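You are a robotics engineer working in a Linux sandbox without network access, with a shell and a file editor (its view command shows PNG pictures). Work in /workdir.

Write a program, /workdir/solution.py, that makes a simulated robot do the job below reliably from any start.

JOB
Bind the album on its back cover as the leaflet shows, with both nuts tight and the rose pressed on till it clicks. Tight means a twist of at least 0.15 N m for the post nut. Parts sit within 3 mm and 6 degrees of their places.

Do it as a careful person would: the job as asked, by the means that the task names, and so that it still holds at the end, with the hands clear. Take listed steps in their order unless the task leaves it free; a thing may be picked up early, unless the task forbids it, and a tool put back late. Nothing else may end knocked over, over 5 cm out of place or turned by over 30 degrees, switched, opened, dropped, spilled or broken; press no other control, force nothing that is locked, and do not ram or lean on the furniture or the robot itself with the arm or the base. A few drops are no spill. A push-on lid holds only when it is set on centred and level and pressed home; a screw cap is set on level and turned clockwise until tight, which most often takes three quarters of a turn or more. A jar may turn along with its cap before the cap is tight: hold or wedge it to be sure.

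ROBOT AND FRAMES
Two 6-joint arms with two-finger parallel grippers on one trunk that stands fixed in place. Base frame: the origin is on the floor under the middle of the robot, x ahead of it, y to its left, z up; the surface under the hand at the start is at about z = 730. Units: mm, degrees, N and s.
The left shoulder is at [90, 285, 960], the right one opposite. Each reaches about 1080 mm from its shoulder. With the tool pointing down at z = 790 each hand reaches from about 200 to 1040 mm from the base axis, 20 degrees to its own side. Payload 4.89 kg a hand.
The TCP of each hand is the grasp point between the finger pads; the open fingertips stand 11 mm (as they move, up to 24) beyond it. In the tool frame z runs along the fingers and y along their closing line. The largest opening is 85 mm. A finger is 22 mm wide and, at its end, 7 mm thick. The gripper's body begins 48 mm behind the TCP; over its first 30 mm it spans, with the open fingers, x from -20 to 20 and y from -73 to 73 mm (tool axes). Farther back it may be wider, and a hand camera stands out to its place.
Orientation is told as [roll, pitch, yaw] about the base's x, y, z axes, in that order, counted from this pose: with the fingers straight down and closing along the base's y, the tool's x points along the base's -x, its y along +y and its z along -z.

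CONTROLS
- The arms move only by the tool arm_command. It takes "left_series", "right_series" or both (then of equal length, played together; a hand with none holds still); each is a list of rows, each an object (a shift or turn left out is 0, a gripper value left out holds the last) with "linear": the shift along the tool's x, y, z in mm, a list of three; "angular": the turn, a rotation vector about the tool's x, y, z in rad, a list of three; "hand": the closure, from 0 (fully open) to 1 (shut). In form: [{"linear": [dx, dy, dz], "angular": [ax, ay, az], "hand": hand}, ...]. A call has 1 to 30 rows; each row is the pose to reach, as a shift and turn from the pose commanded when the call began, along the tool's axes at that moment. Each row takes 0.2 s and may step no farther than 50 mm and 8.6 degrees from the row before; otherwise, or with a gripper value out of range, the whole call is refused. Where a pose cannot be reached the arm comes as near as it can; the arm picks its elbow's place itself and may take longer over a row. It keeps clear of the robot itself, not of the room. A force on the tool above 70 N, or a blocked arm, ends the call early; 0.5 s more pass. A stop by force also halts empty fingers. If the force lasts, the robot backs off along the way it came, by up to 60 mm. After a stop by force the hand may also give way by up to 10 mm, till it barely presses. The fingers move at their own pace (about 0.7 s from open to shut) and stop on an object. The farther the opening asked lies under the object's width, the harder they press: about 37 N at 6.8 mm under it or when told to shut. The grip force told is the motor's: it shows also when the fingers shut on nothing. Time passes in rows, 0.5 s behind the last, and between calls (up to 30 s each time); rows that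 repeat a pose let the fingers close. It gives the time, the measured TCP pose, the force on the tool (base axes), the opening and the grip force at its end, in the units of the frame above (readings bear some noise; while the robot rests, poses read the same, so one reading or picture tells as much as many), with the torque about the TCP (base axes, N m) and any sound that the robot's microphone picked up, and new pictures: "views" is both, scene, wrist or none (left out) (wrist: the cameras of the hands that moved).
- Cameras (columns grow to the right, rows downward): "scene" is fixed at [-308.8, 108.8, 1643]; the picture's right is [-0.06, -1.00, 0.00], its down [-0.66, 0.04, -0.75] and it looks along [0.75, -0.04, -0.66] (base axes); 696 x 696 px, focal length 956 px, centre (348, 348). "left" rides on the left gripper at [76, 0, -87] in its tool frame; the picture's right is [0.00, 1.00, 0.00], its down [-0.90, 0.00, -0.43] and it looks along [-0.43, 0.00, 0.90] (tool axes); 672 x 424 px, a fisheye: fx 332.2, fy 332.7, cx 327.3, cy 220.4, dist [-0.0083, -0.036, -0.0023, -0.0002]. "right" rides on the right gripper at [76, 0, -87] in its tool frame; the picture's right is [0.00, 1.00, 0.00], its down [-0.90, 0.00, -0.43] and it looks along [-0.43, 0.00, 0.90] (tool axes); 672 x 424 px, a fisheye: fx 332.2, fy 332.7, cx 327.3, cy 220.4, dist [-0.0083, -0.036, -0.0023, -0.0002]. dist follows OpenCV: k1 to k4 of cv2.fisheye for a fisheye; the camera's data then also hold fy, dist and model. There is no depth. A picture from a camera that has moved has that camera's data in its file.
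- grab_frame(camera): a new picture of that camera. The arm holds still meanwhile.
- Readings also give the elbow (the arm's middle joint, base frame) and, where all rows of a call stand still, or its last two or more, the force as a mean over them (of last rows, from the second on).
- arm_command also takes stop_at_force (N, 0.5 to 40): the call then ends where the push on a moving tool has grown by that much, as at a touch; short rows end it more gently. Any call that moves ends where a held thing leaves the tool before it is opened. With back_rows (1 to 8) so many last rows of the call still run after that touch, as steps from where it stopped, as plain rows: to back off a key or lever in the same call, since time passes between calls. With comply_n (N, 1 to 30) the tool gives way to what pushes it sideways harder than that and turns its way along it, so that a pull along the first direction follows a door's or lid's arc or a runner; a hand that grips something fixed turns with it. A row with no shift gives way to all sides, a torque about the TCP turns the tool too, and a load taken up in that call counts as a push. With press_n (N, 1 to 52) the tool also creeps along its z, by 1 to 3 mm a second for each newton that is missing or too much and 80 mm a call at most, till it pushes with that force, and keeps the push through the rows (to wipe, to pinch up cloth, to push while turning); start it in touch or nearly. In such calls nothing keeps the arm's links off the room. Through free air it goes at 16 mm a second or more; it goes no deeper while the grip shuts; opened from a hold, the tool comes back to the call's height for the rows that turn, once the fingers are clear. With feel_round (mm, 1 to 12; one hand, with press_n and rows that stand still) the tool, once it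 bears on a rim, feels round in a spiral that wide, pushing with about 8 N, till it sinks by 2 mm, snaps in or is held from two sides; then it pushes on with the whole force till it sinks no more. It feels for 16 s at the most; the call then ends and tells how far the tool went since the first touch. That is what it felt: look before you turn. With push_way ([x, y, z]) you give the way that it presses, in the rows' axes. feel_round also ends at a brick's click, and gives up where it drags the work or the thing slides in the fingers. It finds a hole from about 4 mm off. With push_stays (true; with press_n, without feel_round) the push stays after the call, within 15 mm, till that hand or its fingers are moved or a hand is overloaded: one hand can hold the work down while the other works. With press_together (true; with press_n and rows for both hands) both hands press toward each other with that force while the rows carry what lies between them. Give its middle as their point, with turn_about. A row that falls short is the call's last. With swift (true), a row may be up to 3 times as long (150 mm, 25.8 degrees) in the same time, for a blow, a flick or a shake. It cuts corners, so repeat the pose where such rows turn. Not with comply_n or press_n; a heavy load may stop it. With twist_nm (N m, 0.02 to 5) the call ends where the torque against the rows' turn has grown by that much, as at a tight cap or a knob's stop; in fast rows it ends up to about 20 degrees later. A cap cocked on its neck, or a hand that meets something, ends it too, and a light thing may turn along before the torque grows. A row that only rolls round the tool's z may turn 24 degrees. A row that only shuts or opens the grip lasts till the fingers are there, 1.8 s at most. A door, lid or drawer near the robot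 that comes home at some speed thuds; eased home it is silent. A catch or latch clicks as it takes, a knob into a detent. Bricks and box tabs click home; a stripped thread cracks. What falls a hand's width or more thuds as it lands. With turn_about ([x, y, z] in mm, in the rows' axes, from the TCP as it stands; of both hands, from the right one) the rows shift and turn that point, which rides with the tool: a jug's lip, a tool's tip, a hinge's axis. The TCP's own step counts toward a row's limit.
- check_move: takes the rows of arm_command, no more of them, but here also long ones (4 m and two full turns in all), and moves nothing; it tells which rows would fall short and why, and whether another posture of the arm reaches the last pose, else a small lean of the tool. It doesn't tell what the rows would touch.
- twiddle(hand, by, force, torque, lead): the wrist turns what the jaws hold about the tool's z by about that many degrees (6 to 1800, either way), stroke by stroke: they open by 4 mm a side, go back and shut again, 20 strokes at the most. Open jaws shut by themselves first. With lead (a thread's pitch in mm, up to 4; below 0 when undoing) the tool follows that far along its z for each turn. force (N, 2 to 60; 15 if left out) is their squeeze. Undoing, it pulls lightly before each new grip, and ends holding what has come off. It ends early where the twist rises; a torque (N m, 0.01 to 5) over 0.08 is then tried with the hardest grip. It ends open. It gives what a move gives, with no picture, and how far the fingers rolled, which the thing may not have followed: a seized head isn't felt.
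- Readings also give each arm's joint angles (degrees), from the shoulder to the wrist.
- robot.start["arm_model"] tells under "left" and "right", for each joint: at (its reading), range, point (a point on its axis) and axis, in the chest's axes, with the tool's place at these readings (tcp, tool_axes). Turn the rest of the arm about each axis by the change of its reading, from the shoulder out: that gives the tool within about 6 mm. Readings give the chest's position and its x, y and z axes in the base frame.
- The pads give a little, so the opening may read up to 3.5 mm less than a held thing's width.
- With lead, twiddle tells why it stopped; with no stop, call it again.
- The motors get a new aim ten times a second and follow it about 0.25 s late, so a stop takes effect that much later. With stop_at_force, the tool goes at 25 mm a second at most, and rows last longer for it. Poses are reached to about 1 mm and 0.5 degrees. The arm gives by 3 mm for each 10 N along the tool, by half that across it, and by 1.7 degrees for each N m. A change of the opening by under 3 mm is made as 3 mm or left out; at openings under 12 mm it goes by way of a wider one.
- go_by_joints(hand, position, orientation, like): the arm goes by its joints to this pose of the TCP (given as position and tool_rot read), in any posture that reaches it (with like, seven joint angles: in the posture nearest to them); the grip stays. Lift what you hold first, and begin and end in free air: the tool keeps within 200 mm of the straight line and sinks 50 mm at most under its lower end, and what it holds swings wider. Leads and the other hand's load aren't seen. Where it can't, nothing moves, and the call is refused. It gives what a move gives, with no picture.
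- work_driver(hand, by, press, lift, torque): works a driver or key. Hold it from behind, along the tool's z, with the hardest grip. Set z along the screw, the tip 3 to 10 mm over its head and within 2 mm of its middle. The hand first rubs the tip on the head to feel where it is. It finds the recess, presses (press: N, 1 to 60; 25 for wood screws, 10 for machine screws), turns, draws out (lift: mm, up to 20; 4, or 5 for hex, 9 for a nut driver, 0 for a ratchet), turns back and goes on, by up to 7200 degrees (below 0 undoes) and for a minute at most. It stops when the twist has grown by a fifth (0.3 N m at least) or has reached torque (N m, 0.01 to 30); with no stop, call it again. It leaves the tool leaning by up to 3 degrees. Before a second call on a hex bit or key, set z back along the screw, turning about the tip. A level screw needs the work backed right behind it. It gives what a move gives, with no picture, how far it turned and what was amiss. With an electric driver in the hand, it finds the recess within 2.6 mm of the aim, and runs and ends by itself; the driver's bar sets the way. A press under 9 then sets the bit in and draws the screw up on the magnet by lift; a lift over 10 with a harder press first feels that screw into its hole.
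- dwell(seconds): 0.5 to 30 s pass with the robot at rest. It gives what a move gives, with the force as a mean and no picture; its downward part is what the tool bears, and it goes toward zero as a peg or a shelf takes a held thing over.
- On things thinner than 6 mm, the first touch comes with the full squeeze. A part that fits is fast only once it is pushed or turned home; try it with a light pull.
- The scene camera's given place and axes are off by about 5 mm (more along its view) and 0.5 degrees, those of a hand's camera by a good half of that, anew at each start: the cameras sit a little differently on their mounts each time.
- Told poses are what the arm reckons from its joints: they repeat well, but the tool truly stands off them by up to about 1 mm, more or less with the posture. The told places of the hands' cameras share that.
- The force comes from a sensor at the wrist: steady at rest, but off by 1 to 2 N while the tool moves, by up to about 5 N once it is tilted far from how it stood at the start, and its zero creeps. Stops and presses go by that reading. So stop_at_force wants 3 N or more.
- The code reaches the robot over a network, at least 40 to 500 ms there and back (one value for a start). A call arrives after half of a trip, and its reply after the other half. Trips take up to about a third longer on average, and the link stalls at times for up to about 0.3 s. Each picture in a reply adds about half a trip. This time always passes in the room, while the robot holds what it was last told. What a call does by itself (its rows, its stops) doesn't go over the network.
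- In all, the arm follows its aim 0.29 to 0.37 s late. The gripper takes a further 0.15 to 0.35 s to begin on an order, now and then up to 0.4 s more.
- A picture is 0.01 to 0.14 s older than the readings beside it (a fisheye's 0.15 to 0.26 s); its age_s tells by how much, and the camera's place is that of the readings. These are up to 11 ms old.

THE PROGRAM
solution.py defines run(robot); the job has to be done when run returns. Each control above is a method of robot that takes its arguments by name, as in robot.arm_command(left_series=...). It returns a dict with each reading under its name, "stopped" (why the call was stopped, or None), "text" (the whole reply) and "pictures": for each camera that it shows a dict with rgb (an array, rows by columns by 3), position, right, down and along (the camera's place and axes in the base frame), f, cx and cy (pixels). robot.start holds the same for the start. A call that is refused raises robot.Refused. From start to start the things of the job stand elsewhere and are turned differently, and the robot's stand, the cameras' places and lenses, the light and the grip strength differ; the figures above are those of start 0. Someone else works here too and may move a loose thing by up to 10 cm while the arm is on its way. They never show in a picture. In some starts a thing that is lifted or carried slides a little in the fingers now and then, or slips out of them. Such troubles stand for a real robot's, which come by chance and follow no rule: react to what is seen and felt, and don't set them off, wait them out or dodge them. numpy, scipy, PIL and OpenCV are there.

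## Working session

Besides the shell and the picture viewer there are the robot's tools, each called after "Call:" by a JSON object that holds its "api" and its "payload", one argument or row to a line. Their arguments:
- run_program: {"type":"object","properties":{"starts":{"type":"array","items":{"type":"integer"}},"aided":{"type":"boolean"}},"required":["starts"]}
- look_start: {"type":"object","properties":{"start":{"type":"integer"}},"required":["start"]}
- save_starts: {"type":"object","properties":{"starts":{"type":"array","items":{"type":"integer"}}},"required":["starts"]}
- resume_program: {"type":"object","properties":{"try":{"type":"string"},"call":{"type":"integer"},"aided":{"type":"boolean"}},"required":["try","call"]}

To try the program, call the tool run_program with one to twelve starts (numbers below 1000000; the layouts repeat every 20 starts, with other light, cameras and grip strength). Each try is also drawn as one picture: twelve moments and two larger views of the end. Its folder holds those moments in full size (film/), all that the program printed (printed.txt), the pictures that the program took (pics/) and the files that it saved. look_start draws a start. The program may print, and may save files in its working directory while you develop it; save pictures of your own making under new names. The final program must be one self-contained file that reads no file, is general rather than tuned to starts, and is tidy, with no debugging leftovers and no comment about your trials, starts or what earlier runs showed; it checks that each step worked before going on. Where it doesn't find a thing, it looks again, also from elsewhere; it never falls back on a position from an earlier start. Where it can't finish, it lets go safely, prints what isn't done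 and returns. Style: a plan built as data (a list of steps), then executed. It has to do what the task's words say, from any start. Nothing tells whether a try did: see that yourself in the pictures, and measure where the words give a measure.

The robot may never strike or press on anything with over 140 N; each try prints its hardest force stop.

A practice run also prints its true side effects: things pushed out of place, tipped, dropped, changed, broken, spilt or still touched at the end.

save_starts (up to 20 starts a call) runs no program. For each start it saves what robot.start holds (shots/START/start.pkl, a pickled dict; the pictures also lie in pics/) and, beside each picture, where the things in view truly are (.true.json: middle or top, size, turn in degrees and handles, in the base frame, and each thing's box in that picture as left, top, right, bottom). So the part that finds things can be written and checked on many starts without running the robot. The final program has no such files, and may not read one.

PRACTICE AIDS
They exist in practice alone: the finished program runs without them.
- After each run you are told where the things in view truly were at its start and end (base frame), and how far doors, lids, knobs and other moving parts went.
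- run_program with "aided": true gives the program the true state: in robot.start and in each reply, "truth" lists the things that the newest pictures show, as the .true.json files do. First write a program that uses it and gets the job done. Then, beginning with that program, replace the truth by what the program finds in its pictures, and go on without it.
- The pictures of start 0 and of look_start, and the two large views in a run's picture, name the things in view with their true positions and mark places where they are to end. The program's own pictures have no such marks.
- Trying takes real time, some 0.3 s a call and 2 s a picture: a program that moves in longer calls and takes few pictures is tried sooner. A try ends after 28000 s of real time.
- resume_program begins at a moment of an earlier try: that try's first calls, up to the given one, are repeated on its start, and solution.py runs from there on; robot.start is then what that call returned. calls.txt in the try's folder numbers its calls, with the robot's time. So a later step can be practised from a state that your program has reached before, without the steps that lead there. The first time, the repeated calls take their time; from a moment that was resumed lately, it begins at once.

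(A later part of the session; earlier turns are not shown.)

```bash
cd /workdir && ls && cat build.sh && wc -l src/* && cat src/e_job.py
```

```text
build.sh
cam0.py
core.py
dev
ed.py
lg.py
mkstate.py
pics
py
runs
shots
solution.py
src
src_022
start0
tl.py
tr
v
#!/bin/sh
cd /workdir; cat src/a_head.py src/b_kit.py src/c_vision.py src/d_arm.py src/e_job.py > core.py; cat core.py "$@" > solution.py; python3 -c "import solution"
   73 src/a_head.py
  144 src/b_kit.py
  291 src/c_vision.py
  137 src/d_arm.py
  724 src/e_job.py
 1369 total

# ---------------------------------------------------------------- the job

@dataclass(eq=False)
class Part:
    kind: Kind
    pose: np.ndarray


# hold is the part's pose in the tool's frame; direct tells whether it can go straight to its seat.
Grasp = namedtuple("Grasp", "arm hold width direct")

ALBUM_HALF = (77, 57)   # with its corner holders
ROOM = 9.0              # by how much the fingers open wider than what they take
LEANS = (0, 8, -8, 16, -16, 24, 32, 40, 48)
HAND = np.array([*product((-40, 100), (-40, 40), (-70,)), *product((-50, 50), (-60, 60), (-120, -200))])
ATTEMPTS = 6


def gap(points, pose, half):
    """The distance, seen from above, from each point to a box; negative inside it."""
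    out = abs(apply(inv(level(pose[:3, 3], yaw_of(pose))), points)[..., :2]) - half
    return norm(np.maximum(out, 0), axis=-1) + np.minimum(out.max(-1), 0)


def fingertips(tool, width):
    return apply(tool, [(x, side * (width / 2 + y), TIP)
                        for x in (-FINGER, 0, FINGER) for y in (0, 8) for side in (-1, 1)])


def backed_off(tool, distance):
    return tool @ frame((0, 0, -distance))


def is_gripping(grasp):
    return abs(grasp.arm.reading("width") - grasp.width + 1.5) < 5


def seats_for(kind, seat):
    """The poses in which a part sits rightly on its seat."""
    return [seat @ level((0, 0, 0), turn) for turn in range(0, 360, max(kind.repeat, 15))]


class Job:
    def __init__(self, robot):
        self.robot = robot
        self.arms = [Arm(robot, side) for side in ("right", "left")]
        self.arm = None     # the arm at work; the other one is parked
        self.album = None   # the back cover's pose
        self.stack = 1.0    # the height at which the next part comes to lie
        self.loose = []     # the parts that lie about
        self.wanted = [KINDS[step.part] for step in PLAN if step.part]
        self.held = None    # the part in the hand and its grasp
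        self.grasp = None
        self.lost = None    # a part that has left the hand, at the pose where it did so
        self.nutted = []    # the spots of the posts that have their nut

    # ------------------------------------------------------------ getting about

    def aloft(self, tool):
        """The tool's pose, raised until the fingers and their load clear the posts."""
        lowest = fingertips(tool, 30)[:, 2].min() - (5 if self.held else 0)
        return raised(tool, max(0, self.album[2, 3] + POST_HEIGHT + 10 - lowest))

    def travel(self, goal, **options):
        self.arm.go(self.aloft(self.arm.pose), self.aloft(goal), goal, **options)

    def park(self, arm):
        high = arm.within_reach(level(arm.base * (1, 1.1, 0) + (400, 0, MAT_TOP + 260), 0) @ FINGERS_DOWN)
        if apart(arm.pose, high) > 5:
            arm.go(raised(arm.pose, max(0, MAT_TOP + 120 - arm.pose[2, 3])), high)

    def use(self, arm):
        """Makes this the arm at work, with the other one out of its way."""
        if arm is not self.arm:
            for other in self.arms:
                if other is not arm:
                    self.park(other)
            self.arm = arm
        if arm.album is None:
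            self.measure_album()
        self.album = arm.album

    def look_from(self, x, y, height, turn=0):
        """A picture with the hand over this spot of the album's frame, or as near as it gets."""
        for extra in (0, 30, -30):
            pose = self.arm.within_reach(self.album @ level((x, y, height), turn + extra) @ FINGERS_DOWN)
            if self.arm.reaches(pose):
                break
        self.travel(pose, width=OPENING)
        return self.arm.look()

    # ------------------------------------------------------------ finding things

    def overviews(self):
        """Pictures of the table: those at hand first, then new ones from elsewhere."""
        pictures = self.robot.start["pictures"]
        yield View(pictures["scene"])
        for arm in self.arms:
            yield View(pictures[arm.side])
        for arm in self.arms:
            self.park(arm)
        yield View(self.robot.grab_frame(camera="scene")["pictures"]["scene"])
        for arm in self.arms:
            yield arm.look()
            arm.go(frame((100, -0.8 * arm.base[1], 0)) @ arm.pose)
            yield arm.look()
            self.park(arm)

    def find_album(self):
        for view in self.overviews():
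            for guess in search(HOLDERS, [view], frame((650, 0, MAT_TOP + 3)), (450, 900), (0, 180), 6):
                holders = fit(HOLDERS, [view], guess, 1, 0.1, (4, 3, 2))
                covers = [fit(BACK_COVER, [view], holders.pose @ level((0, 0, 0), turn), 1, 0.1, (3, 2))
                          for turn in (0, 180)]
                cover = max(covers, key=lambda sighting: sighting.support)
                if (holders.support > 0.6 and cover.support > 0.8
                        and sheet_at(cover.pose, [view]) == "back cover"):
                    return level(cover.pose[:3, 3], yaw_of(cover.pose))
        raise Trouble("the back cover is nowhere to be seen")

    def feel_height(self, spot, lowest, press=0):
        """Lowers the fingertips onto a spot of the album, maybe presses it, and tells its height."""
        arm = self.arm
        goal = self.album @ level((*spot, lowest + TIP), 0) @ FINGERS_DOWN
        arm.go(self.aloft(arm.pose))
        arm.go(self.aloft(goal), width=14)
        if not arm.move(goal, pace=4, stop_at_force=5):
            raise Trouble("the fingers met nothing on the album")
        if press:
            arm.press(press)
        height = arm.pose[2, 3] - TIP - self.album[2, 3]
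        arm.go(self.aloft(goal))
        return height

    def measure_album(self):
        """Has the arm at work measure the back cover, and its own camera against it."""
        arm = self.arm
        view = self.look_from(0, 0, 160)
        seen = back_cover_in(view, self.album)
        self.album = level((*seen[:2, 3], self.album[2, 3]), yaw_of(seen))
        self.album = raised(self.album, self.feel_height((5, 0), -12))
        spots = ((0, -40, 96, 0), (0, 40, 96, 0), (*SPINE, 96, -90), (*SPINE, 96, 90), (0, 0, 96, 180))
        views = [view] + [self.look_from(*spot) for spot in spots]
        arm.mount, arm.album = calibrate(views, arm.mount, self.album)

    def is_new(self, kind, pose):
        """Whether a sighting is neither a known part, nor a piece of one, nor a part in place."""
        sheets = [part.pose for part in self.loose if part.kind.name in SHADES]
        if kind.name in SHADES:
            likenesses = sheets
        elif kind.outline is SPACER:
            likenesses = [part.pose for part in self.known(kind)]
            likenesses += [sheet @ frame((*SPINE, 0)) for sheet in sheets + [self.album]]
        else:
            likenesses = [part.pose for part in self.loose]
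            likenesses += [self.album @ frame((*spot, 0)) for spot in self.nutted]
        return all(apart(pose, likeness) > 10 for likeness in likenesses)

    def lying(self, kind, spot, height=0.0):
        """The plane of a part that lies at a spot, so high over the mat."""
        return level((*spot[:2, 3], self.album[2, 3] - COVER_DEPTH + kind.depth + height), yaw_of(self.album))

    def note(self, kind, views, plane, reach):
        """Adds the parts of a kind that lie in a plane to the known ones; tells the new ones."""
        new = []
        for sighting in recognise(kind, views, plane, reach, 2 * self.wanted.count(kind) + 8):
            if len(self.known(kind)) < self.wanted.count(kind) and self.is_new(kind, sighting.pose):
                new.append(Part(kind, sighting.pose))
                self.loose.append(new[-1])
        return new

    def look_around(self, pose):
        x, y, _ = (inv(self.album) @ pose)[:3, 3]
        return [self.look_from(x + along, np.clip(y, -200, 100), 170) for along in (110, -40)]

    def spot(self, part, views):
        """Finds a part again near its last pose; it may lie or lean on other things."""
        kind = part.kind
        planes = [self.lying(kind, part.pose, height) for height in (0, 11, self.stack + 3, POST_HEIGHT + 3)]
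        if not kind.small:
            planes += [self.lying(kind, part.pose, height) @ level((0, 0, 0), way) @ frame(turn=(0, tilt, 0))
                       for height, tilt in ((15, 20), (40, 20), (35, 45)) for way in range(0, 360, 45)]
        for plane in planes:
            for found in self.note(kind, views, plane, (130, 130)):
                return found
        return None

    def look_for(self, part):
        return self.spot(part, self.look_around(part.pose))

    def known(self, kind):
        return [part for part in self.loose if part.kind is kind]

    def survey(self, rows=(-30,), height=200):
        """Looks the whole mat over and notes where the loose parts are."""
        views = [self.look_from(x, y, height) for y in rows for x in (390, 220, 50, -120, -290)]
        self.loose = []
        for kind in KINDS.values():
            if kind in self.wanted:
                self.note(kind, views, self.lying(kind, self.album @ frame((*MAT[0], 0))), MAT[1] + 100)
        return views

    def get_ready(self, step):
        self.album = self.find_album()
        ends = [self.album @ frame((x, 0, 0)) for x in (-300, 0, 300)]
        for arm in sorted(self.arms, key=lambda arm: -max(map(arm.radius, ends))):
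            if arm.posture(raised(self.album, TIP) @ FINGERS_DOWN)[0] > 40:
                self.use(arm)
        if self.arm is None:
            raise Trouble("the back cover is out of reach")
        self.survey()

    # ------------------------------------------------------------ taking things

    def crowding(self, points, but):
        """The least distance from each point to the album and to the other loose parts."""
        boxes = [(part.pose, part.kind.half) for part in self.loose if part is not but]
        return np.min([gap(points, *box) for box in boxes + [(self.album, ALBUM_HALF)]], 0)

    def headroom(self, points):
        """The least height of some points over the mat or, beside it, over the table."""
        local = apply(inv(self.album), points)
        beside = gap(local, frame((*MAT[0], 0)), MAT[1]) > 1
        return (local[:, 2] + COVER_DEPTH + MAT_DEPTH * beside).min()

    def clears_album(self, tool):
        """Whether the gripper's body and its camera keep off the album."""
        points = apply(tool, HAND)
        low = points[points[:, 2] < self.album[2, 3] + POST_HEIGHT + 3]
        return not len(low) or gap(low, self.album, ALBUM_HALF).min() > 5

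    def can_approach(self, tool):
        arm = self.arm
        return arm.can_go(self.aloft(arm.pose), self.aloft(backed_off(tool, 70)), backed_off(tool, -3))

    def grasps(self, part, seat):
        """The ways to take a part that are within reach, each with its cost, the best first."""
        kind, options = part.kind, []
        arms = [arm for arm in self.arms if arm.album is not None]
        shifts, rolls = ((0, 20, -20, 36, -36), (0, 10, -10, 14, -14)) if kind.outline is SPACER else ([0], [0])
        for arm, turn, shift, roll, lean in product(arms, kind.widths, shifts, rolls, LEANS):
            spot = np.add(kind.grip, (0, shift + kind.waist * abs(sine(turn)), 0))
            low_corner = frame((12.5 * sine(lean), 0, -FINGER * abs(sine(lean))), (0, lean, 0))
            hold = inv(level(spot, turn) @ FINGERS_DOWN @ frame(turn=(roll, 0, 0)) @ low_corner
                       @ frame((0, 0, -TIP)))
            tool = part.pose @ inv(hold)
            if not (arm.reaches(tool) and arm.reaches(raised(tool, 80)) and self.clears_album(tool)):
                continue
            direct = (turn in kind.fitting and lean == shift == roll == 0
                      and any(arm.reaches(pose @ inv(hold), 20) for pose in seats_for(kind, seat)))
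            tips = fingertips(tool, kind.widths[turn] + ROOM)
            room = self.crowding(tips, part).min()
            camera_out = apply(inv(self.album) @ tool, (100, 0, -87))[1] - 180
            cost = (40 * (not direct) + abs(lean) + (lean < 0) * 6 + abs(shift) / 4
                    + 2 * abs(roll) + 6 * max(0, -self.headroom(tips))
                    + 25 * np.clip(3 - room, 0, 6) + max(0, camera_out) + 4 * (arm is not self.arm)
                    + max(0, 40 - arm.posture(tool)[0]) / 4 + abs(arm.posture(tool)[1]) / 100
                    + max(0, NEAREST - 30 - arm.radius(tool @ frame((0, 0, -150)))))
            if kind.name in SHADES:
                cost += min(abs(turn), 10)
            options.append((cost, Grasp(arm, hold, kind.widths[turn], direct)))
        return sorted(options, key=lambda option: option[0])

    def find(self, kind):
        """Makes sure that a loose part of this kind is known and lies the right way up."""
        views = []
        if self.lost:
            lost, self.lost = self.lost, None
            views = self.look_around(lost.pose)
            found = self.spot(lost, views)
            if found and kind.small:
                self.loose.remove(found)
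                self.stand_up(kind, found.pose[:3, 3])
        for rows, height in ((), 0), ((-30,), 200), ((-150, 70), 150):
            if rows and not self.known(kind):
                views = self.survey(rows, height)
            if kind.small and not self.known(kind):
                self.recover(kind, views)
        if not self.known(kind):
            raise Trouble(f"no loose {kind.name} is to be seen")

    def choose(self, kind, seat):
        """The part of this kind that is easiest to take, and how."""
        options = [(cost, part, grasp) for part in self.known(kind)
                   for cost, grasp in self.grasps(part, seat)]
        for _, part, grasp in sorted(options, key=lambda option: option[0])[:80]:
            self.use(grasp.arm)
            if self.can_approach(part.pose @ inv(grasp.hold)):
                return part, grasp
        raise Trouble(f"the {kind.name} is out of reach")

    def follow(self, part, views):
        """Updates a part's pose from close pictures; tells whether it is still where it was."""
        kind = part.kind
        found = recognise(kind, views, part.pose, (12, 12), 2, kind.turns(8))
        if not found:
            self.loose.remove(part)
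            self.lost = part
            return False
        part.pose = found[0].pose
        if tilt_of(part.pose) < 2.5:
            part.pose = level(part.pose[:3, 3], yaw_of(part.pose))
            above_mat = part.pose[2, 3] - self.lying(kind, part.pose)[2, 3]
            if kind.small and -2.5 < above_mat < 4.5:
< truncated lines 333-443 >
...ot)
        views = [self.look_from(x - back * sine(turn + 90), y - back * sine(turn), 96, turn)
                 for turn, back in ((0, -70), (0, 25), (90, 25), (180, 25), (270, 25))]
        for upright in recognise(kind, views[1:], frame(spot), (10, 10), 2, sure=0.8):
            return upright.pose
        return fit_body(kind, views, spot)

    def take_by_the_belt(self, kind, pose):
        """Takes an overturned part across its rim, with its top toward the camera's side."""
        arm, top, middle = self.arm, pose[:3, 2], apply(pose, kind.body.belt)
        flat = tilt_of(pose) > 150
        turns = ANY_TURN if flat else [np.degrees(np.arctan2(-top[1], -top[0]))]
        bite = frame((7, 0, TIP - 2) if flat else (-3, 0, TIP - 3.5))
        for lean, turn in product((-30, -20, -10, 0, 10), turns):
            tool = level(middle, turn) @ FINGERS_DOWN @ frame(turn=(0, lean, 0)) @ inv(bite)
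            room = self.crowding(fingertips(tool, kind.widths[0] + ROOM), None).min()
            if room > -8 and arm.reaches(tool) and self.clears_album(tool) and self.can_approach(tool):
                self.travel(self.aloft(backed_off(tool, 70)), width=kind.widths[0] + ROOM + 3)
                arm.go(backed_off(tool, 25), pace=20)
                arm.move(tool, pace=4, stop_at_force=6)
                return self.lift(Part(kind, pose), kind.widths[0], False)
        raise Trouble(f"the overturned {kind.name} is out of reach")

    def tip_upward(self):
        """Lays the held part down from a hand that leans far over, a quarter turn more upright."""
        arm, kind = self.arm, self.held.kind
        lean = min(58, tilt_of(FINGERS_DOWN @ self.grasp.hold))
        bite = frame(apply(self.grasp.hold, kind.body.belt))
        for x, y, turn in product((-200, 200), (-30, -90, 30), (0, 30, -30, 60, -60)):
            middle = apply(self.album, (x, y, 3))
            outward = unit(np.append(middle[:2] - arm.base[:2], 0))
            tool = (level(middle, turn + np.degrees(np.arctan2(-outward[1], -outward[0]))) @ FINGERS_DOWN
                    @ frame(turn=(0, lean, 0)) @ inv(bite))
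            if (self.crowding(fingertips(tool, 40), None).min() > 25 and self.clears_album(tool)
                    and arm.can_go(self.aloft(arm.pose), raised(tool, 120), tool)):
                arm.go(self.aloft(arm.pose), raised(tool, 120), raised(tool, 20), pace=25)
                arm.move(tool, pace=2, stop_at_force=5)
                self.release()
                arm.go(raised(backed_off(arm.pose, 20), 10), raised(tool, 120), pace=15)
                return middle
        raise Trouble(f"there is no room to turn the {kind.name} over")

    def stand_up(self, kind, spot):
        """Turns a small part over until it is upright; tells whether there is one at this spot."""
        for _ in range(ATTEMPTS):
            pose = self.examine(kind, spot)
            if pose is None:
                return False
            if tilt_of(pose) < 30:
                self.loose.append(Part(kind, pose))
                return True
            self.take_by_the_belt(kind, pose)
            spot = self.tip_upward()
        raise Trouble(f"the {kind.name} does not stay upright")

    def recover(self, kind, views):
        """Finds a small part that has rolled over and stands it up again."""
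        def oddness(blob):
            return abs(blob.size / kind.half[0] - 2.1)

        mat, tried = self.album @ frame((*MAT[0], 0)), []
        seen = [blob for view in views for blob in blobs(view, self.album[2, 3] + 5) if oddness(blob) < 0.6]
        for _, spot, _ in sorted(seen, key=oddness):
            if (gap(spot, mat, MAT[1]) > 70 or self.crowding(spot, None) < -4
                    or any(norm(spot - old) < 12 for old in tried)):
                continue
            if self.stand_up(kind, spot):
                return
            tried.append(spot)

    def fetch(self, kind, seat):
        """Gets a part into the hand, held so that it can be put on its seat (album's frame)."""
        for _ in range(5):
            self.find(kind)
            if self.take(*self.choose(kind, self.album @ seat)):
                if self.grasp.direct and tilt_of(FINGERS_DOWN @ self.grasp.hold) < 6:
                    return
                self.set_down()
        raise Trouble(f"the {kind.name} could not be taken")

    # ------------------------------------------------------------ the steps

    def bring(self, step, height):
        """Carries a step's part to a pose so high over its seat; tells the seat."""
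        kind = KINDS[step.part]
        place = frame((*step.spot, self.stack + kind.depth))
        self.fetch(kind, place)
        seat = min(seats_for(kind, self.album @ place),
                   key=lambda pose: abs(self.arm.posture(self.carrying(pose))[1]))
        self.travel(self.carrying(raised(seat, height)), pace=30)
        return seat

    def line_up(self, goal):
        """Brings the held part down onto a pose in short hops, until it is exactly over it."""
        self.check_hold()
        marks = self.held.kind.outline.points
        for _ in range(4):
            self.arm.go(self.carrying(raised(goal, 4)), self.carrying(goal), pace=2.5)
            if norm((apply(self.held_pose(), marks) - apply(goal, marks))[:, :2], axis=1).mean() < 0.35:
                return

    def enter(self, entry, depth, is_in):
        """Sets the held part over the top of its posts or stud, trying round about if need be."""
        arm = self.arm
        for aside, way in (0, 0), (0, 0), *product((0.8, 1.7), range(0, 360, 60)):
            aim = frame((aside * sine(way), aside * sine(way + 90), 0)) @ entry
            self.line_up(raised(aim, 2))
            arm.move(self.carrying(raised(aim, -depth)), pace=2, stop_at_force=5)
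            if self.held.kind.small:
                arm.press(8, comply_n=2)
            self.check_hold()
            if is_in():
                return
            arm.go(self.carrying(raised(aim, 6)), pace=4)
        raise Trouble(f"the {self.held.kind.name} does not go on")

    def holes(self, kind, pose):
        """Where the holes of a sheet or spacer are, measured from the tops of their posts."""
        own = POSTS if kind.name in SHADES else POSTS * (0, 1, 0)
        holes = apply(inv(self.album) @ pose, own - kind.depth * UP)
        return holes[np.argsort(-holes[:, 1])] - POSTS - POST_HEIGHT * UP

    def is_threaded(self):
        holes = self.holes(self.held.kind, self.held_pose())
        return holes[:, 2].max() < -5 and norm(holes[:, :2], axis=1).max() < 3

    def slide_down(self, seat):
        """Lowers the held part along the posts, centring it anew wherever it rubs."""
        for _ in range(6):
            self.arm.move(self.carrying(raised(seat, -1)), pace=4, stop_at_force=7)
            felt = self.held_pose()[2, 3] - seat[2, 3]
            self.check_hold()
            left = self.held_pose()[2, 3] - seat[2, 3]
            if left < (4.5 if felt < 1.5 else 1.5) and self.is_threaded():
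                return
            self.arm.move(self.carrying(raised(seat, left + 3)))
        raise Trouble(f"the {self.held.kind.name} sticks on the posts")

    def press_spine(self, kind):
        """Presses the newest layer flat between the posts; tells by how much it lies too high."""
        return self.feel_height(SPINE, self.stack - 8, press=20) - self.stack - kind.depth

    def fell_into_place(self, step):
        """Finds a lost sheet or spacer; if it dropped over the posts, pushes it home."""
        part, self.lost = self.lost, None
        kind, found = part.kind, self.look_for(part)
        if norm(self.holes(kind, (found or part).pose)[:, :2], axis=1).max() > (3 if found else 15):
            return False
        if found:
            self.loose.remove(found)
        seat = self.album @ frame((*step.spot, self.stack + kind.depth))
        left = self.press_spine(kind)
        if kind.outline is SPACER:
            if left > 3:
                self.loose.append(Part(kind, raised(seat, left)))
            return abs(left) <= 3
        view = self.look_from(0, 0, self.stack + 130)
        if left < 3 and recognise(kind, [view], seat, (3, 3), 1, kind.turns(3)):
            return True
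        self.look_for(part)
        return False

    def thread(self, step):
        """Puts a sheet or a spacer over both posts and down onto the stack."""
        kind = KINDS[step.part]
        if not (self.lost and self.fell_into_place(step)):
            seat = self.bring(step, POST_HEIGHT - self.stack + 7)
            self.enter(raised(seat, POST_HEIGHT - self.stack), 8, self.is_threaded)
            self.slide_down(seat)
            self.release()
            if abs(self.press_spine(kind)) > 2.5:
                self.lost = Part(kind, seat)
                raise Trouble(f"the {kind.name} does not lie flat on the stack")
        self.stack += kind.depth + 0.15

    def set_nut(self, step):
        """Sets a nut over the plain tip of its post, where the thread begins."""
        seat = self.bring(step, POST_HEIGHT - self.stack + 7)
        entry = raised(seat, POST_HEIGHT - self.stack)
        self.enter(entry, 8, lambda: self.held_pose()[2, 3] < entry[2, 3] - 2.7)
        self.release()
        self.nutted.append(step.spot)

    def nut_height(self, step, seat):
        """How high a nut sits on its post, over its seat: seen if it can be, or else felt."""
        view = self.arm.look()
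        best = max((fit(NUT, [view], raised(seat, height), 0.02, 0.02) for height in (0, 3, 6)),
                   key=lambda sighting: sighting.support)
        ray = best.pose[:3, 3] - view.pose[:3, 3]
        share = (seat[:2, 3] - view.pose[:2, 3]) @ ray[:2] / (ray[:2] @ ray[:2])
        middle = frame(view.pose[:3, 3] + share * ray)
        if best.support > 0.6 and apart(middle, seat) < 3:
            return middle[2, 3] - seat[2, 3]
        height = self.feel_height(step.spot, self.stack - 5) - self.stack
        if height < 8:
            self.nutted.remove(step.spot)
            self.lost = Part(KINDS["nut"], seat)
            raise Trouble("the nut is not on its post")
        self.travel(view.tool, width=KINDS["nut"].widths[0] + ROOM)
        return height - KINDS["nut"].depth

    def screw_on(self, step):
        """Sets a nut on its post and runs it down until it bears on the cover with the full twist."""
        if step.spot not in self.nutted:
            self.set_nut(step)
        arm, kind = self.arm, KINDS[step.part]
        seat = self.album @ frame((*step.spot, self.stack + kind.depth))
        tool = arm.wrist(apply(seat, np.add(kind.grip, TIP * UP)), -UP)[1]
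        self.travel(raised(tool, 25), width=kind.widths[0] + ROOM)
        for _ in range(8):
            arm.go(raised(tool, np.clip(self.nut_height(step, seat) - 1, 0, 7)), pace=8)
            arm.reply = self.robot.twiddle(hand=arm.side, by=900, lead=PITCH, torque=TIGHT)
            stopped = arm.reply["stopped"]
            arm.go(raised(arm.pose, 20), raised(tool, 25), width=kind.widths[0] + ROOM)
            if stopped and "torque asked" in stopped and self.nut_height(step, seat) < 2.5:
                return
        raise Trouble("the nut does not come tight")

    def front_cover(self):
        """The pose of the front cover on the stack, where its holes give it some play."""
        seat = raised(self.album, self.stack)
        views = [self.look_from(x, 0, self.stack + 95) for x in (25, 80)]
        found = recognise(KINDS["front cover"], views, seat, (6, 6), 1, (-4, 5), sure=0.42)
        if not found:
            raise Trouble("the front cover is not seen on the stack")
        return found[0].pose

    def press_rose(self, step):
        """Sets the rose on its stud and presses, a little harder each time, until it clicks."""
        stud = apply(inv(self.album) @ self.front_cover(), (*step.spot, 0))
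        seat = self.bring(step._replace(spot=stud[:2]), STUD_HEIGHT + 9)
        arm = self.arm
        arm.heard = ""

        def clicked():
            return "snap" in arm.heard or "click" in arm.heard

        self.enter(raised(seat, STUD_HEIGHT), 6,
                   lambda: clicked() or norm(self.held_pose()[:3, 3] - seat[:3, 3]) < 3.5)
        for force in (10, 18, 27, 37, 48):
            if not clicked():
                arm.press(force)
        if not clicked():
            raise Trouble("the rose does not click")
        self.release()

    # ------------------------------------------------------------ working through the plan

    def free_hand(self):
        """Leaves the hand at work empty and clear of the table."""
        arm = self.arm
        if self.held and is_gripping(self.grasp):
            self.set_down()
        elif self.held:
            self.lost, self.held = Part(self.held.kind, self.held_pose()), None
        if arm and arm.reading("grip_force") > 3:
            arm.stay(width=min(OPENING, arm.reading("width") + ROOM))
        if arm and self.aloft(arm.pose)[2, 3] > arm.pose[2, 3] + 2:
            self.withdraw()

    def stand_back(self, step):
        for arm in self.arms:
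            self.park(arm)

    def carry_out(self, step):
        """Does a step, trying anew after each mishap; tells whether it is done."""
        for _ in range(ATTEMPTS):
            try:
                self.free_hand()
                step.action(self, step)
            except (Trouble, self.robot.Refused) as trouble:
                print(f"{step.name}: {trouble}")
                continue
            if step.part:
                self.wanted.remove(KINDS[step.part])
            return True
        return False


Step = namedtuple("Step", "name action spot part", defaults=(None, None))

PLAN = [
    Step("find the kit", Job.get_ready),
    Step("put on the green page", Job.thread, (0, 0), "green page"),
    Step("put on the first spacer", Job.thread, SPINE, "spacer"),
    Step("put on the yellow page", Job.thread, (0, 0), "yellow page"),
    Step("put on the second spacer", Job.thread, SPINE, "spacer"),
    Step("put on the pink page", Job.thread, (0, 0), "pink page"),
    Step("put on the third spacer", Job.thread, SPINE, "spacer"),
    Step("put on the blue page", Job.thread, (0, 0), "blue page"),
    Step("put on the fourth spacer", Job.thread, SPINE, "spacer"),
    Step("put on the front cover", Job.thread, (0, 0), "front cover"),
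    Step("screw on the first nut", Job.screw_on, tuple(POSTS[0, :2]), "nut"),
    Step("screw on the second nut", Job.screw_on, tuple(POSTS[1, :2]), "nut"),
    Step("press on the rose", Job.press_rose, (46, 26), "rose"),
]
LEAVE = Step("take the hands away", Job.stand_back)


def run(robot):
    job = Job(robot)
    for index, step in enumerate(PLAN):
        if not job.carry_out(step):
            print("Not done:", "; ".join(left.name for left in PLAN[index:]))
            break
    else:
        print("The album is bound.")
    if not job.carry_out(LEAVE):
        print("Not done:", LEAVE.name)
```

```bash
cd /workdir && cat src/d_arm.py && diff -r src src_022
```

```text
# ---------------------------------------------------------------- the arms

OPENING = 85.0      # of the fully open gripper
TIP = 24.0          # how far the nearly shut fingertips stand beyond the TCP
FINGER = 11.0       # half of a finger's width
NEAREST = 330.0     # from an arm's base axis, where the hand stays well clear of the robot
GIVE = 0.3          # mm by which the arm gives to each newton along the tool
ROWS = 22           # a call's rows; together they turn less than half a turn


class Arm:
    """One arm: its reach, its moves and its hand camera."""

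    def __init__(self, robot, side):
        self.robot, self.side, self.reply = robot, side, robot.start
        model = robot.start["arm_model"][side]
        point, axis = np.array(model["point"]), np.array(model["axis"])
        self.base = point[0] + robot.start["chest position"]
        self.offset = (point[5] - point[0]) @ axis[1]
        self.span = sum(norm(np.cross(point[b] - point[a], axis[1])) for a, b in ((1, 3), (3, 4)))
        self.knuckle = abs((point[6] - point[5]) @ axis[5])
        self.neck = abs((model["tcp"] - point[5]) @ axis[6])
        self.mount = inv(self.pose) @ told_pose(robot.start["pictures"][side])
        self.album = None   # the back cover's pose as this arm measures it
        self.heard = ""     # the sounds picked up during its moves

    def reading(self, name):
        return np.array(self.reply[f"{self.side}_{name}"], float)

    @property
    def pose(self):
        turn = Rotation.from_euler("xyz", self.reading("tool_rot"), degrees=True)
        return frame(self.reading("position"), turn.as_rotvec(degrees=True)) @ FINGERS_DOWN

    def wrist(self, position, along):
        """How far the arm is stretched, and the tool's pose with the last joint at zero."""
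        centre = position - self.neck * along - self.base
        heading = np.arctan2(centre[1], centre[0])
        heading -= np.arcsin(np.clip(self.offset / norm(centre[:2]), -1, 1))
        across = np.array([-np.sin(heading), np.cos(heading), 0])
        outward = unit(np.cross(along, across))
        pose = frame(position)
        pose[:3, :3] = np.column_stack([-outward, np.cross(outward, along), along])
        return norm(centre - self.offset * across - self.knuckle * outward), pose

    def posture(self, pose):
        """The reach to spare and the last joint's angle with the tool at this pose."""
        stretch, untwisted = self.wrist(pose[:3, 3], pose[:3, 2])
        return self.span - stretch, yaw_of(inv(untwisted) @ pose)

    def reaches(self, pose, spare=10):
        reach, twist = self.posture(pose)
        return reach > spare and abs(twist) < 174 - spare / 2

    def radius(self, pose):
        return norm(pose[:2, 3] - self.base[:2])

    def within_reach(self, pose):
        """The pose, shifted toward or away from the arm's base until it is easy to reach."""
        outward = np.append(unit(pose[:2, 3] - self.base[:2]), 0)
        pose = frame(outward * max(0, NEAREST - self.radius(pose))) @ pose
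        while self.posture(pose)[0] < 20:
            pose = frame(-5 * outward) @ pose
        return pose

    def way(self, start, goal, pace):
        """Poses from start to goal that skirt the arm's base and keep the wrist in range."""
        twists = self.posture(start)[1], self.posture(goal)[1]
        nearest = min(NEAREST, self.radius(start), self.radius(goal))

        def between(share):
            mix = (1 - share) * start + share * goal
            out = mix[:2, 3] - self.base[:2]
            mix[:2, 3] += unit(out) * max(0, nearest - norm(out))
            twist = (1 - share) * twists[0] + share * twists[1]
            return self.wrist(mix[:3, 3], unit(mix[:3, 2]))[1] @ frame(turn=(0, 0, twist))

        count = 1
        while True:
            poses = [between(k / count) for k in range(count + 1)]
            steps = [inv(a) @ b for a, b in zip(poses, poses[1:])]
            excess = max(max(norm(s[:3, 3]) / pace, norm(turn_of(s)) / 7.5) for s in steps)
            if excess <= 1:
                return poses[1:]
            count = int(count * excess) + 1

    def series(self, poses, **extra):
        rows, last = [], np.zeros(3)
        for step in inv(self.pose) @ np.array(poses):
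            turn = turn_of(step)
            long_way = turn * (1 - 360 / max(norm(turn), 1e-9))
            last = turn if norm(turn - last) <= norm(long_way - last) else long_way
            rows.append({"linear": step[:3, 3].tolist(), "angular": np.radians(last).tolist(), **extra})
        return {f"{self.side}_series": rows}

    def command(self, poses, width, **options):
        extra = {} if width is None else {"hand": 1 - width / OPENING}
        self.reply = self.robot.arm_command(**self.series(poses, **extra), **options)
        self.heard += str(self.reply.get("heard", ""))

    def route(self, goals, pace):
        legs = zip((self.pose,) + goals, goals)
        return [pose for start, goal in legs for pose in self.way(start, goal, pace)]

    def can_go(self, *goals):
        """Whether the robot itself finds the way through these poses free."""
        poses = self.route(goals, 45)
        poses = poses[::-(1 + len(poses) // 30)][::-1]
        return "fall short" not in self.robot.check_move(**self.series(poses))["text"]

    def move(self, *goals, pace=45, width=None, **options):
        """Moves through the poses, by pace mm a row; tells why it was stopped, if it was."""
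        poses = self.route(goals, pace)
        for first in range(0, len(poses), ROWS):
            self.command(poses[first:first + ROWS], width, **options)
            if self.reply["stopped"]:
                break
        return self.reply["stopped"]

    def go(self, *goals, **options):
        """A move that has to arrive."""
        stopped = self.move(*goals, **options)
        if stopped or norm(self.pose[:3, 3] - goals[-1][:3, 3]) > 5:
            raise Trouble(stopped or f"the {self.side} hand fell short")

    def stay(self, rows=1, width=None, **options):
        self.command([self.pose] * rows, width, **options)

    def press(self, force, **options):
        """Pushes down with this force for a moment, then eases off."""
        self.stay(rows=10, press_n=force, **options)
        self.move(raised(self.pose, max(0, self.reading("wrist_force")[2]) * GIVE))

    def look(self):
        self.stay(views="wrist")
        return View(self.reply["pictures"][self.side], self.pose, self.mount, self.reading("width"))
diff -r src/d_arm.py src_022/d_arm.py
130,132c130,131
<     def press(self, force, **options):
<         """Pushes down with this force for a moment, then eases off."""
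<         self.stay(rows=10, press_n=force, **options)
---
>     def ease(self):
>         """Takes back the push that a press has left on the tool."""
diff -r src/e_job.py src_022/e_job.py
122,123c122,123
<     def feel_height(self, spot, lowest, press=0):
<         """Lowers the fingertips onto a spot of the album, maybe presses it, and tells its height."""
---
>     def feel_height(self, spot, lowest):
>         """Lowers the fingertips from over the posts onto a spot; tells the height they meet."""
126,131c126,127
<         arm.go(self.aloft(arm.pose))
<         arm.go(self.aloft(goal), width=14)
<         if not arm.move(goal, pace=4, stop_at_force=5):
<             raise Trouble("the fingers met nothing on the album")
<         if press:
<             arm.press(press)
---
>         self.travel(self.aloft(goal), width=14)
>         touched = arm.move(goal, pace=4, stop_at_force=5)
133a130,131
>         if not touched:
>             raise Trouble("the fingers met nothing on the album")
525c523,524
<                 arm.press(8, comply_n=2)
---
>                 arm.stay(rows=6, press_n=8, comply_n=2)
>                 arm.ease()
554,557d552
<     def press_spine(self, kind):
<         """Presses the newest layer flat between the posts; tells by how much it lies too high."""
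<         return self.feel_height(SPINE, self.stack - 8, press=20) - self.stack - kind.depth
< 
567c562
<         left = self.press_spine(kind)
---
>         left = self.feel_height(SPINE, self.stack - 8) - self.stack - kind.depth
586,588d580
<             if abs(self.press_spine(kind)) > 2.5:
<                 self.lost = Part(kind, seat)
<                 raise Trouble(f"the {kind.name} does not lie flat on the stack")
657c649,650
<                 arm.press(force)
---
>                 arm.stay(rows=10, press_n=force)
>                 arm.ease()
```

```bash
cd /workdir && ./tr 024_start2 220 | head -80
```

```text
[6]   >  {saf: 5} [735.2, -97.3, 764.4] [0.0, -0.2, 1.2] [0.06, -0.01, 0.01] 13.4 [' touch']
[7]   felt ((5, 0), -12) -3.88
[18] cal left (728.42 -92.11 740.40|0.0 0.0 -45.0) (77.53 0.56 -89.27|-25.1 -0.1 90.5)
[25]   >  {saf: 5} [728.5, -93.8, 764.2] [0.1, -0.4, 1.7] [0.07, 0.0, -0.01] 13.4 [' touch']
[26]   felt ((5, 0), -12) -0.20
[37] cal right (727.99 -91.35 740.20|0.0 0.0 -45.0) (73.68 1.63 -85.62|-25.5 0.0 89.9)
[48] survey gre(586.60 174.49 738.30|-0.4 -0.2 164.7) yel(876.72 -331.44 737.94|0.2 0.2 -48.9) pin(968.56 -239.45 738.16|0.4 0.0 -43.0) blu(446.40 81.36 738.02|-0.4 -0.1 -42.9) fro(636.19 -183.20 737.62|-0.4 -0.3 -43.8) 
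[48] DONE find the kit t 106.2
[49] CHOOSE green page right direct (-2.00 0.00 -25.20|0.0 0.0 0.0)
[52]   follow True (586.41 174.23 738.07|0.0 0.0 164.6) s1.00
[54]   follow True (586.41 174.24 738.24|0.0 0.0 164.7) s1.00
[57]   lifted (584.20 175.10 839.30|-179.9 0.1 -15.3) 25.9
[58]   hold (-1.82 0.25 -25.06|0.2 0.4 0.0) s0.92 w 25.9 F [-0.4 -0.2 -0.9] at (-288.44 87.88 74.03|0.1 0.3 -150.3)
[61]   hold (-1.99 0.16 -24.68|-0.0 0.3 -0.1) s0.87 w 25.9 F [ 0.  -0.2  0.4] at (0.23 -0.70 69.61|-0.1 -0.0 -0.0)
[65]   lined (0.52 -0.27 0.11|-0.1 -0.0 -0.0)
[67]   hold (-2.40 -0.00 -24.72|0.4 0.2 -0.2) s0.72 w 25.9 F [-0.3 -0.9 -0.2] at (-0.67 -0.08 54.07|0.3 -0.1 -0.1)
[69]   hold (-1.96 0.16 -24.75|0.1 0.3 -0.1) s0.81 w 25.9 F [-0.1 -0.5  1.1] at (0.19 0.79 2.33|-0.0 -0.0 -0.0)
[73]   >  {saf: 5} [688.4, -50.9, 781.3] [-0.8, -1.2, 1.8] [0.15, -0.03, -0.01] 13.4 [' touch']
[74]   >  {'press_n': 20} [689.2, -50.5, 780.5] [-1.8, -1.8, 18.6] [0.14, -0.04, -0.05] 13.1 []
[76]   felt ((-57, 0), -7.0) 16.40
[76]   spine 13.4
[76] PRINT put on the green page: the green page does not lie flat on the stack
[81] LOOKFOR green page (0.00 -0.00 3.00|0.0 0.0 0.0) -> (-0.26 0.82 1.84|0.2 0.2 -0.2)
[84]   >  {saf: 5} [688.0, -50.8, 781.2] [0.7, -0.1, 1.2] [0.06, 0.02, 0.01] 13.4 [' touch']
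[85]   >  {'press_n': 20} [688.6, -50.4, 780.7] [-1.9, -1.5, 18.7] [0.1, 0.0, -0.04] 13.1 []
[87]   felt ((-57, 0), -7.0) 16.60
[87]   spine 13.6
[93] LOOKFOR green page (0.00 -0.00 3.00|0.0 0.0 0.0) -> (-0.32 0.98 1.86|-0.1 0.3 -0.1)
[94] CHOOSE green page right direct (-2.00 0.00 -25.20|0.0 0.0 0.0)
[96]   follow True (728.56 -90.49 742.83|0.0 0.0 -44.9) s0.93
[98]   follow True (728.69 -90.68 742.60|0.0 0.0 -44.9) s0.86
[101]   lifted (730.00 -92.00 839.40|-179.8 -0.1 135.2) 25.9
[102]   hold (-1.30 0.08 -24.75|0.2 0.2 -0.1) s0.91 w 25.9 F [-0.2 -0.8 -0.7] at (0.61 1.02 74.55|-0.0 0.3 0.0)
[104]   hold (-1.44 0.01 -24.50|-0.2 0.3 -0.2) s0.90 w 25.9 F [ 0.7 -0.4  0.5] at (-0.17 0.31 69.50|-0.4 0.4 -0.1)
[107]   lined (-0.30 -0.11 -0.60|0.1 0.2 -0.1)
[109]   hold (-1.71 0.06 -24.66|-0.0 0.2 -0.2) s0.68 w 25.9 F [ 0.6 -0.4  0.4] at (-0.28 0.22 53.84|0.3 0.1 -0.0)
[111]   hold (-1.37 0.13 -24.71|-0.1 0.2 -0.2) s0.82 w 25.9 F [0.1 0.  0.5] at (-0.01 0.22 2.28|0.2 0.1 -0.0)
[115]   >  {saf: 5} [687.8, -50.7, 781.1] [-0.1, -1.0, 1.1] [0.11, 0.02, -0.03] 13.4 [' touch']
[116]   >  {'press_n': 20} [688.2, -50.4, 780.7] [-2.2, -2.1, 20.2] [0.1, 0.07, -0.06] 13.4 []
[118]   felt ((-57, 0), -7.0) 16.70
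[118]   spine 13.7
[118] PRINT put on the green page: the green page does not lie flat on the stack
[123] LOOKFOR green page (0.00 -0.00 3.00|0.0 0.0 0.0) -> (-0.45 0.32 1.73|0.1 0.3 0.0)
[126]   >  {saf: 5} [688.7, -50.8, 781.1] [-0.7, -0.9, 1.0] [0.11, -0.03, 0.02] 13.4 [' touch']
[127]   >  {'press_n': 20} [689.2, -50.5, 780.6] [-2.8, -1.9, 20.5] [0.08, 0.0, 0.0] 13.1 []
[129]   felt ((-57, 0), -7.0) 16.60
[129]   spine 13.6
[135] LOOKFOR green page (0.00 -0.00 3.00|0.0 0.0 0.0) -> (-0.46 0.35 1.98|0.4 0.4 0.0)
[136] CHOOSE green page right direct (-2.00 0.00 -25.20|0.0 0.0 0.0)
[138]   follow True (728.07 -90.85 742.66|0.0 0.0 -45.0) s0.93
[140]   follow True (728.21 -90.93 742.51|0.0 0.0 -45.0) s0.87
[143]   lifted (728.80 -92.40 839.70|-179.8 -0.1 135.0) 25.9
[144]   hold (-0.81 0.04 -25.32|0.7 0.2 0.0) s0.68 w 25.9 F [ 0.4 -0.9 -0.3] at (0.53 -0.15 74.18|0.5 0.3 -0.0)
[146]   hold (-1.06 0.24 -25.16|0.2 0.1 0.2) s0.91 w 25.9 F [ 0.2 -0.5  0.1] at (-0.53 0.03 69.14|-0.7 -0.2 0.1)
[150]   lined (0.54 0.12 0.44|0.0 0.1 0.1)
[152]   hold (-1.30 0.25 -25.13|0.2 0.1 0.2) s0.72 w 25.9 F [ 0.4 -0.6  0. ] at (-0.59 -0.42 53.97|-0.0 0.2 -0.4)
[154]   hold (-1.00 -0.09 -25.16|0.8 0.4 -0.1) s0.74 w 25.9 F [ 0.  -0.6  1. ] at (0.23 -0.51 2.44|0.4 0.1 -0.0)
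[158]   >  {saf: 5} [688.2, -51.2, 781.0] [-0.6, -0.9, 2.1] [0.14, -0.05, -0.01] 13.4 [' touch']
[159]   >  {'press_n': 20} [688.8, -50.5, 780.7] [-2.1, -1.5, 19.1] [0.09, 0.01, -0.05] 13.1 []
[161]   felt ((-57, 0), -7.0) 16.60
[161]   spine 13.6
[161] PRINT put on the green page: the green page does not lie flat on the stack
[166] LOOKFOR green page (0.00 -0.00 3.00|0.0 0.0 0.0) -> (-0.24 0.03 2.29|0.3 0.4 0.1)
[169]   >  {saf: 5} [688.3, -50.6, 781.0] [0.2, -1.2, 1.2] [0.17, 0.03, -0.01] 13.4 [' touch']
[170]   >  {'press_n': 20} [688.6, -50.4, 780.6] [-2.5, -2.0, 20.5] [0.05, 0.07, -0.02] 13.4 []
[172]   felt ((-57, 0), -7.0) 16.60
[172]   spine 13.6
[178] LOOKFOR green page (0.00 -0.00 3.00|0.0 0.0 0.0) -> (-0.38 0.11 2.42|-0.1 0.3 -0.0)
[179] CHOOSE green page right direct (-2.00 0.00 -25.20|0.0 0.0 0.0)
[181]   follow True (728.12 -91.47 742.68|0.0 0.0 -45.0) s0.92
[183]   follow True (728.21 -91.31 742.33|0.0 0.0 -45.1) s0.88
[186]   lifted (729.50 -92.90 839.10|-179.9 -0.2 134.8) 25.9
[187]   hold (-1.77 0.15 -24.78|0.3 -0.0 0.1) s0.94 w 25.9 F [ 0.   0.1 -0.7] at (0.35 0.08 74.12|0.2 0.1 -0.2)
[189]   hold (-1.79 0.22 -24.74|0.0 0.1 0.1) s0.92 w 25.9 F [-0.1 -0.5  0.2] at (-0.25 0.46 69.35|-0.7 -0.1 -0.1)
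[193]   lined (0.28 0.14 -0.24|0.2 -0.0 -0.2)
[195]   hold (-1.74 0.46 -24.64|-0.6 0.2 0.1) s0.89 w 25.9 F [0.1 0.  0.2] at (0.60 0.37 54.46|-0.4 0.1 0.3)
[197]   hold (-1.82 0.15 -24.81|-0.0 0.2 0.0) s0.84 w 25.9 F [ 0.7 -1.1  1.8] at (-0.18 -0.73 2.19|-0.0 0.1 0.2)
[201]   >  {saf: 5} [687.7, -50.6, 781.3] [-0.5, -1.0, 0.9] [0.13, -0.01, 0.0] 13.4 [' touch']
[202]   >  {'press_n': 20} [688.6, -49.8, 780.6] [-2.4, -2.1, 20.4] [0.25, -0.15, -0.04] 13.1 []
[204]   felt ((-57, 0), -7.0) 16.70
```

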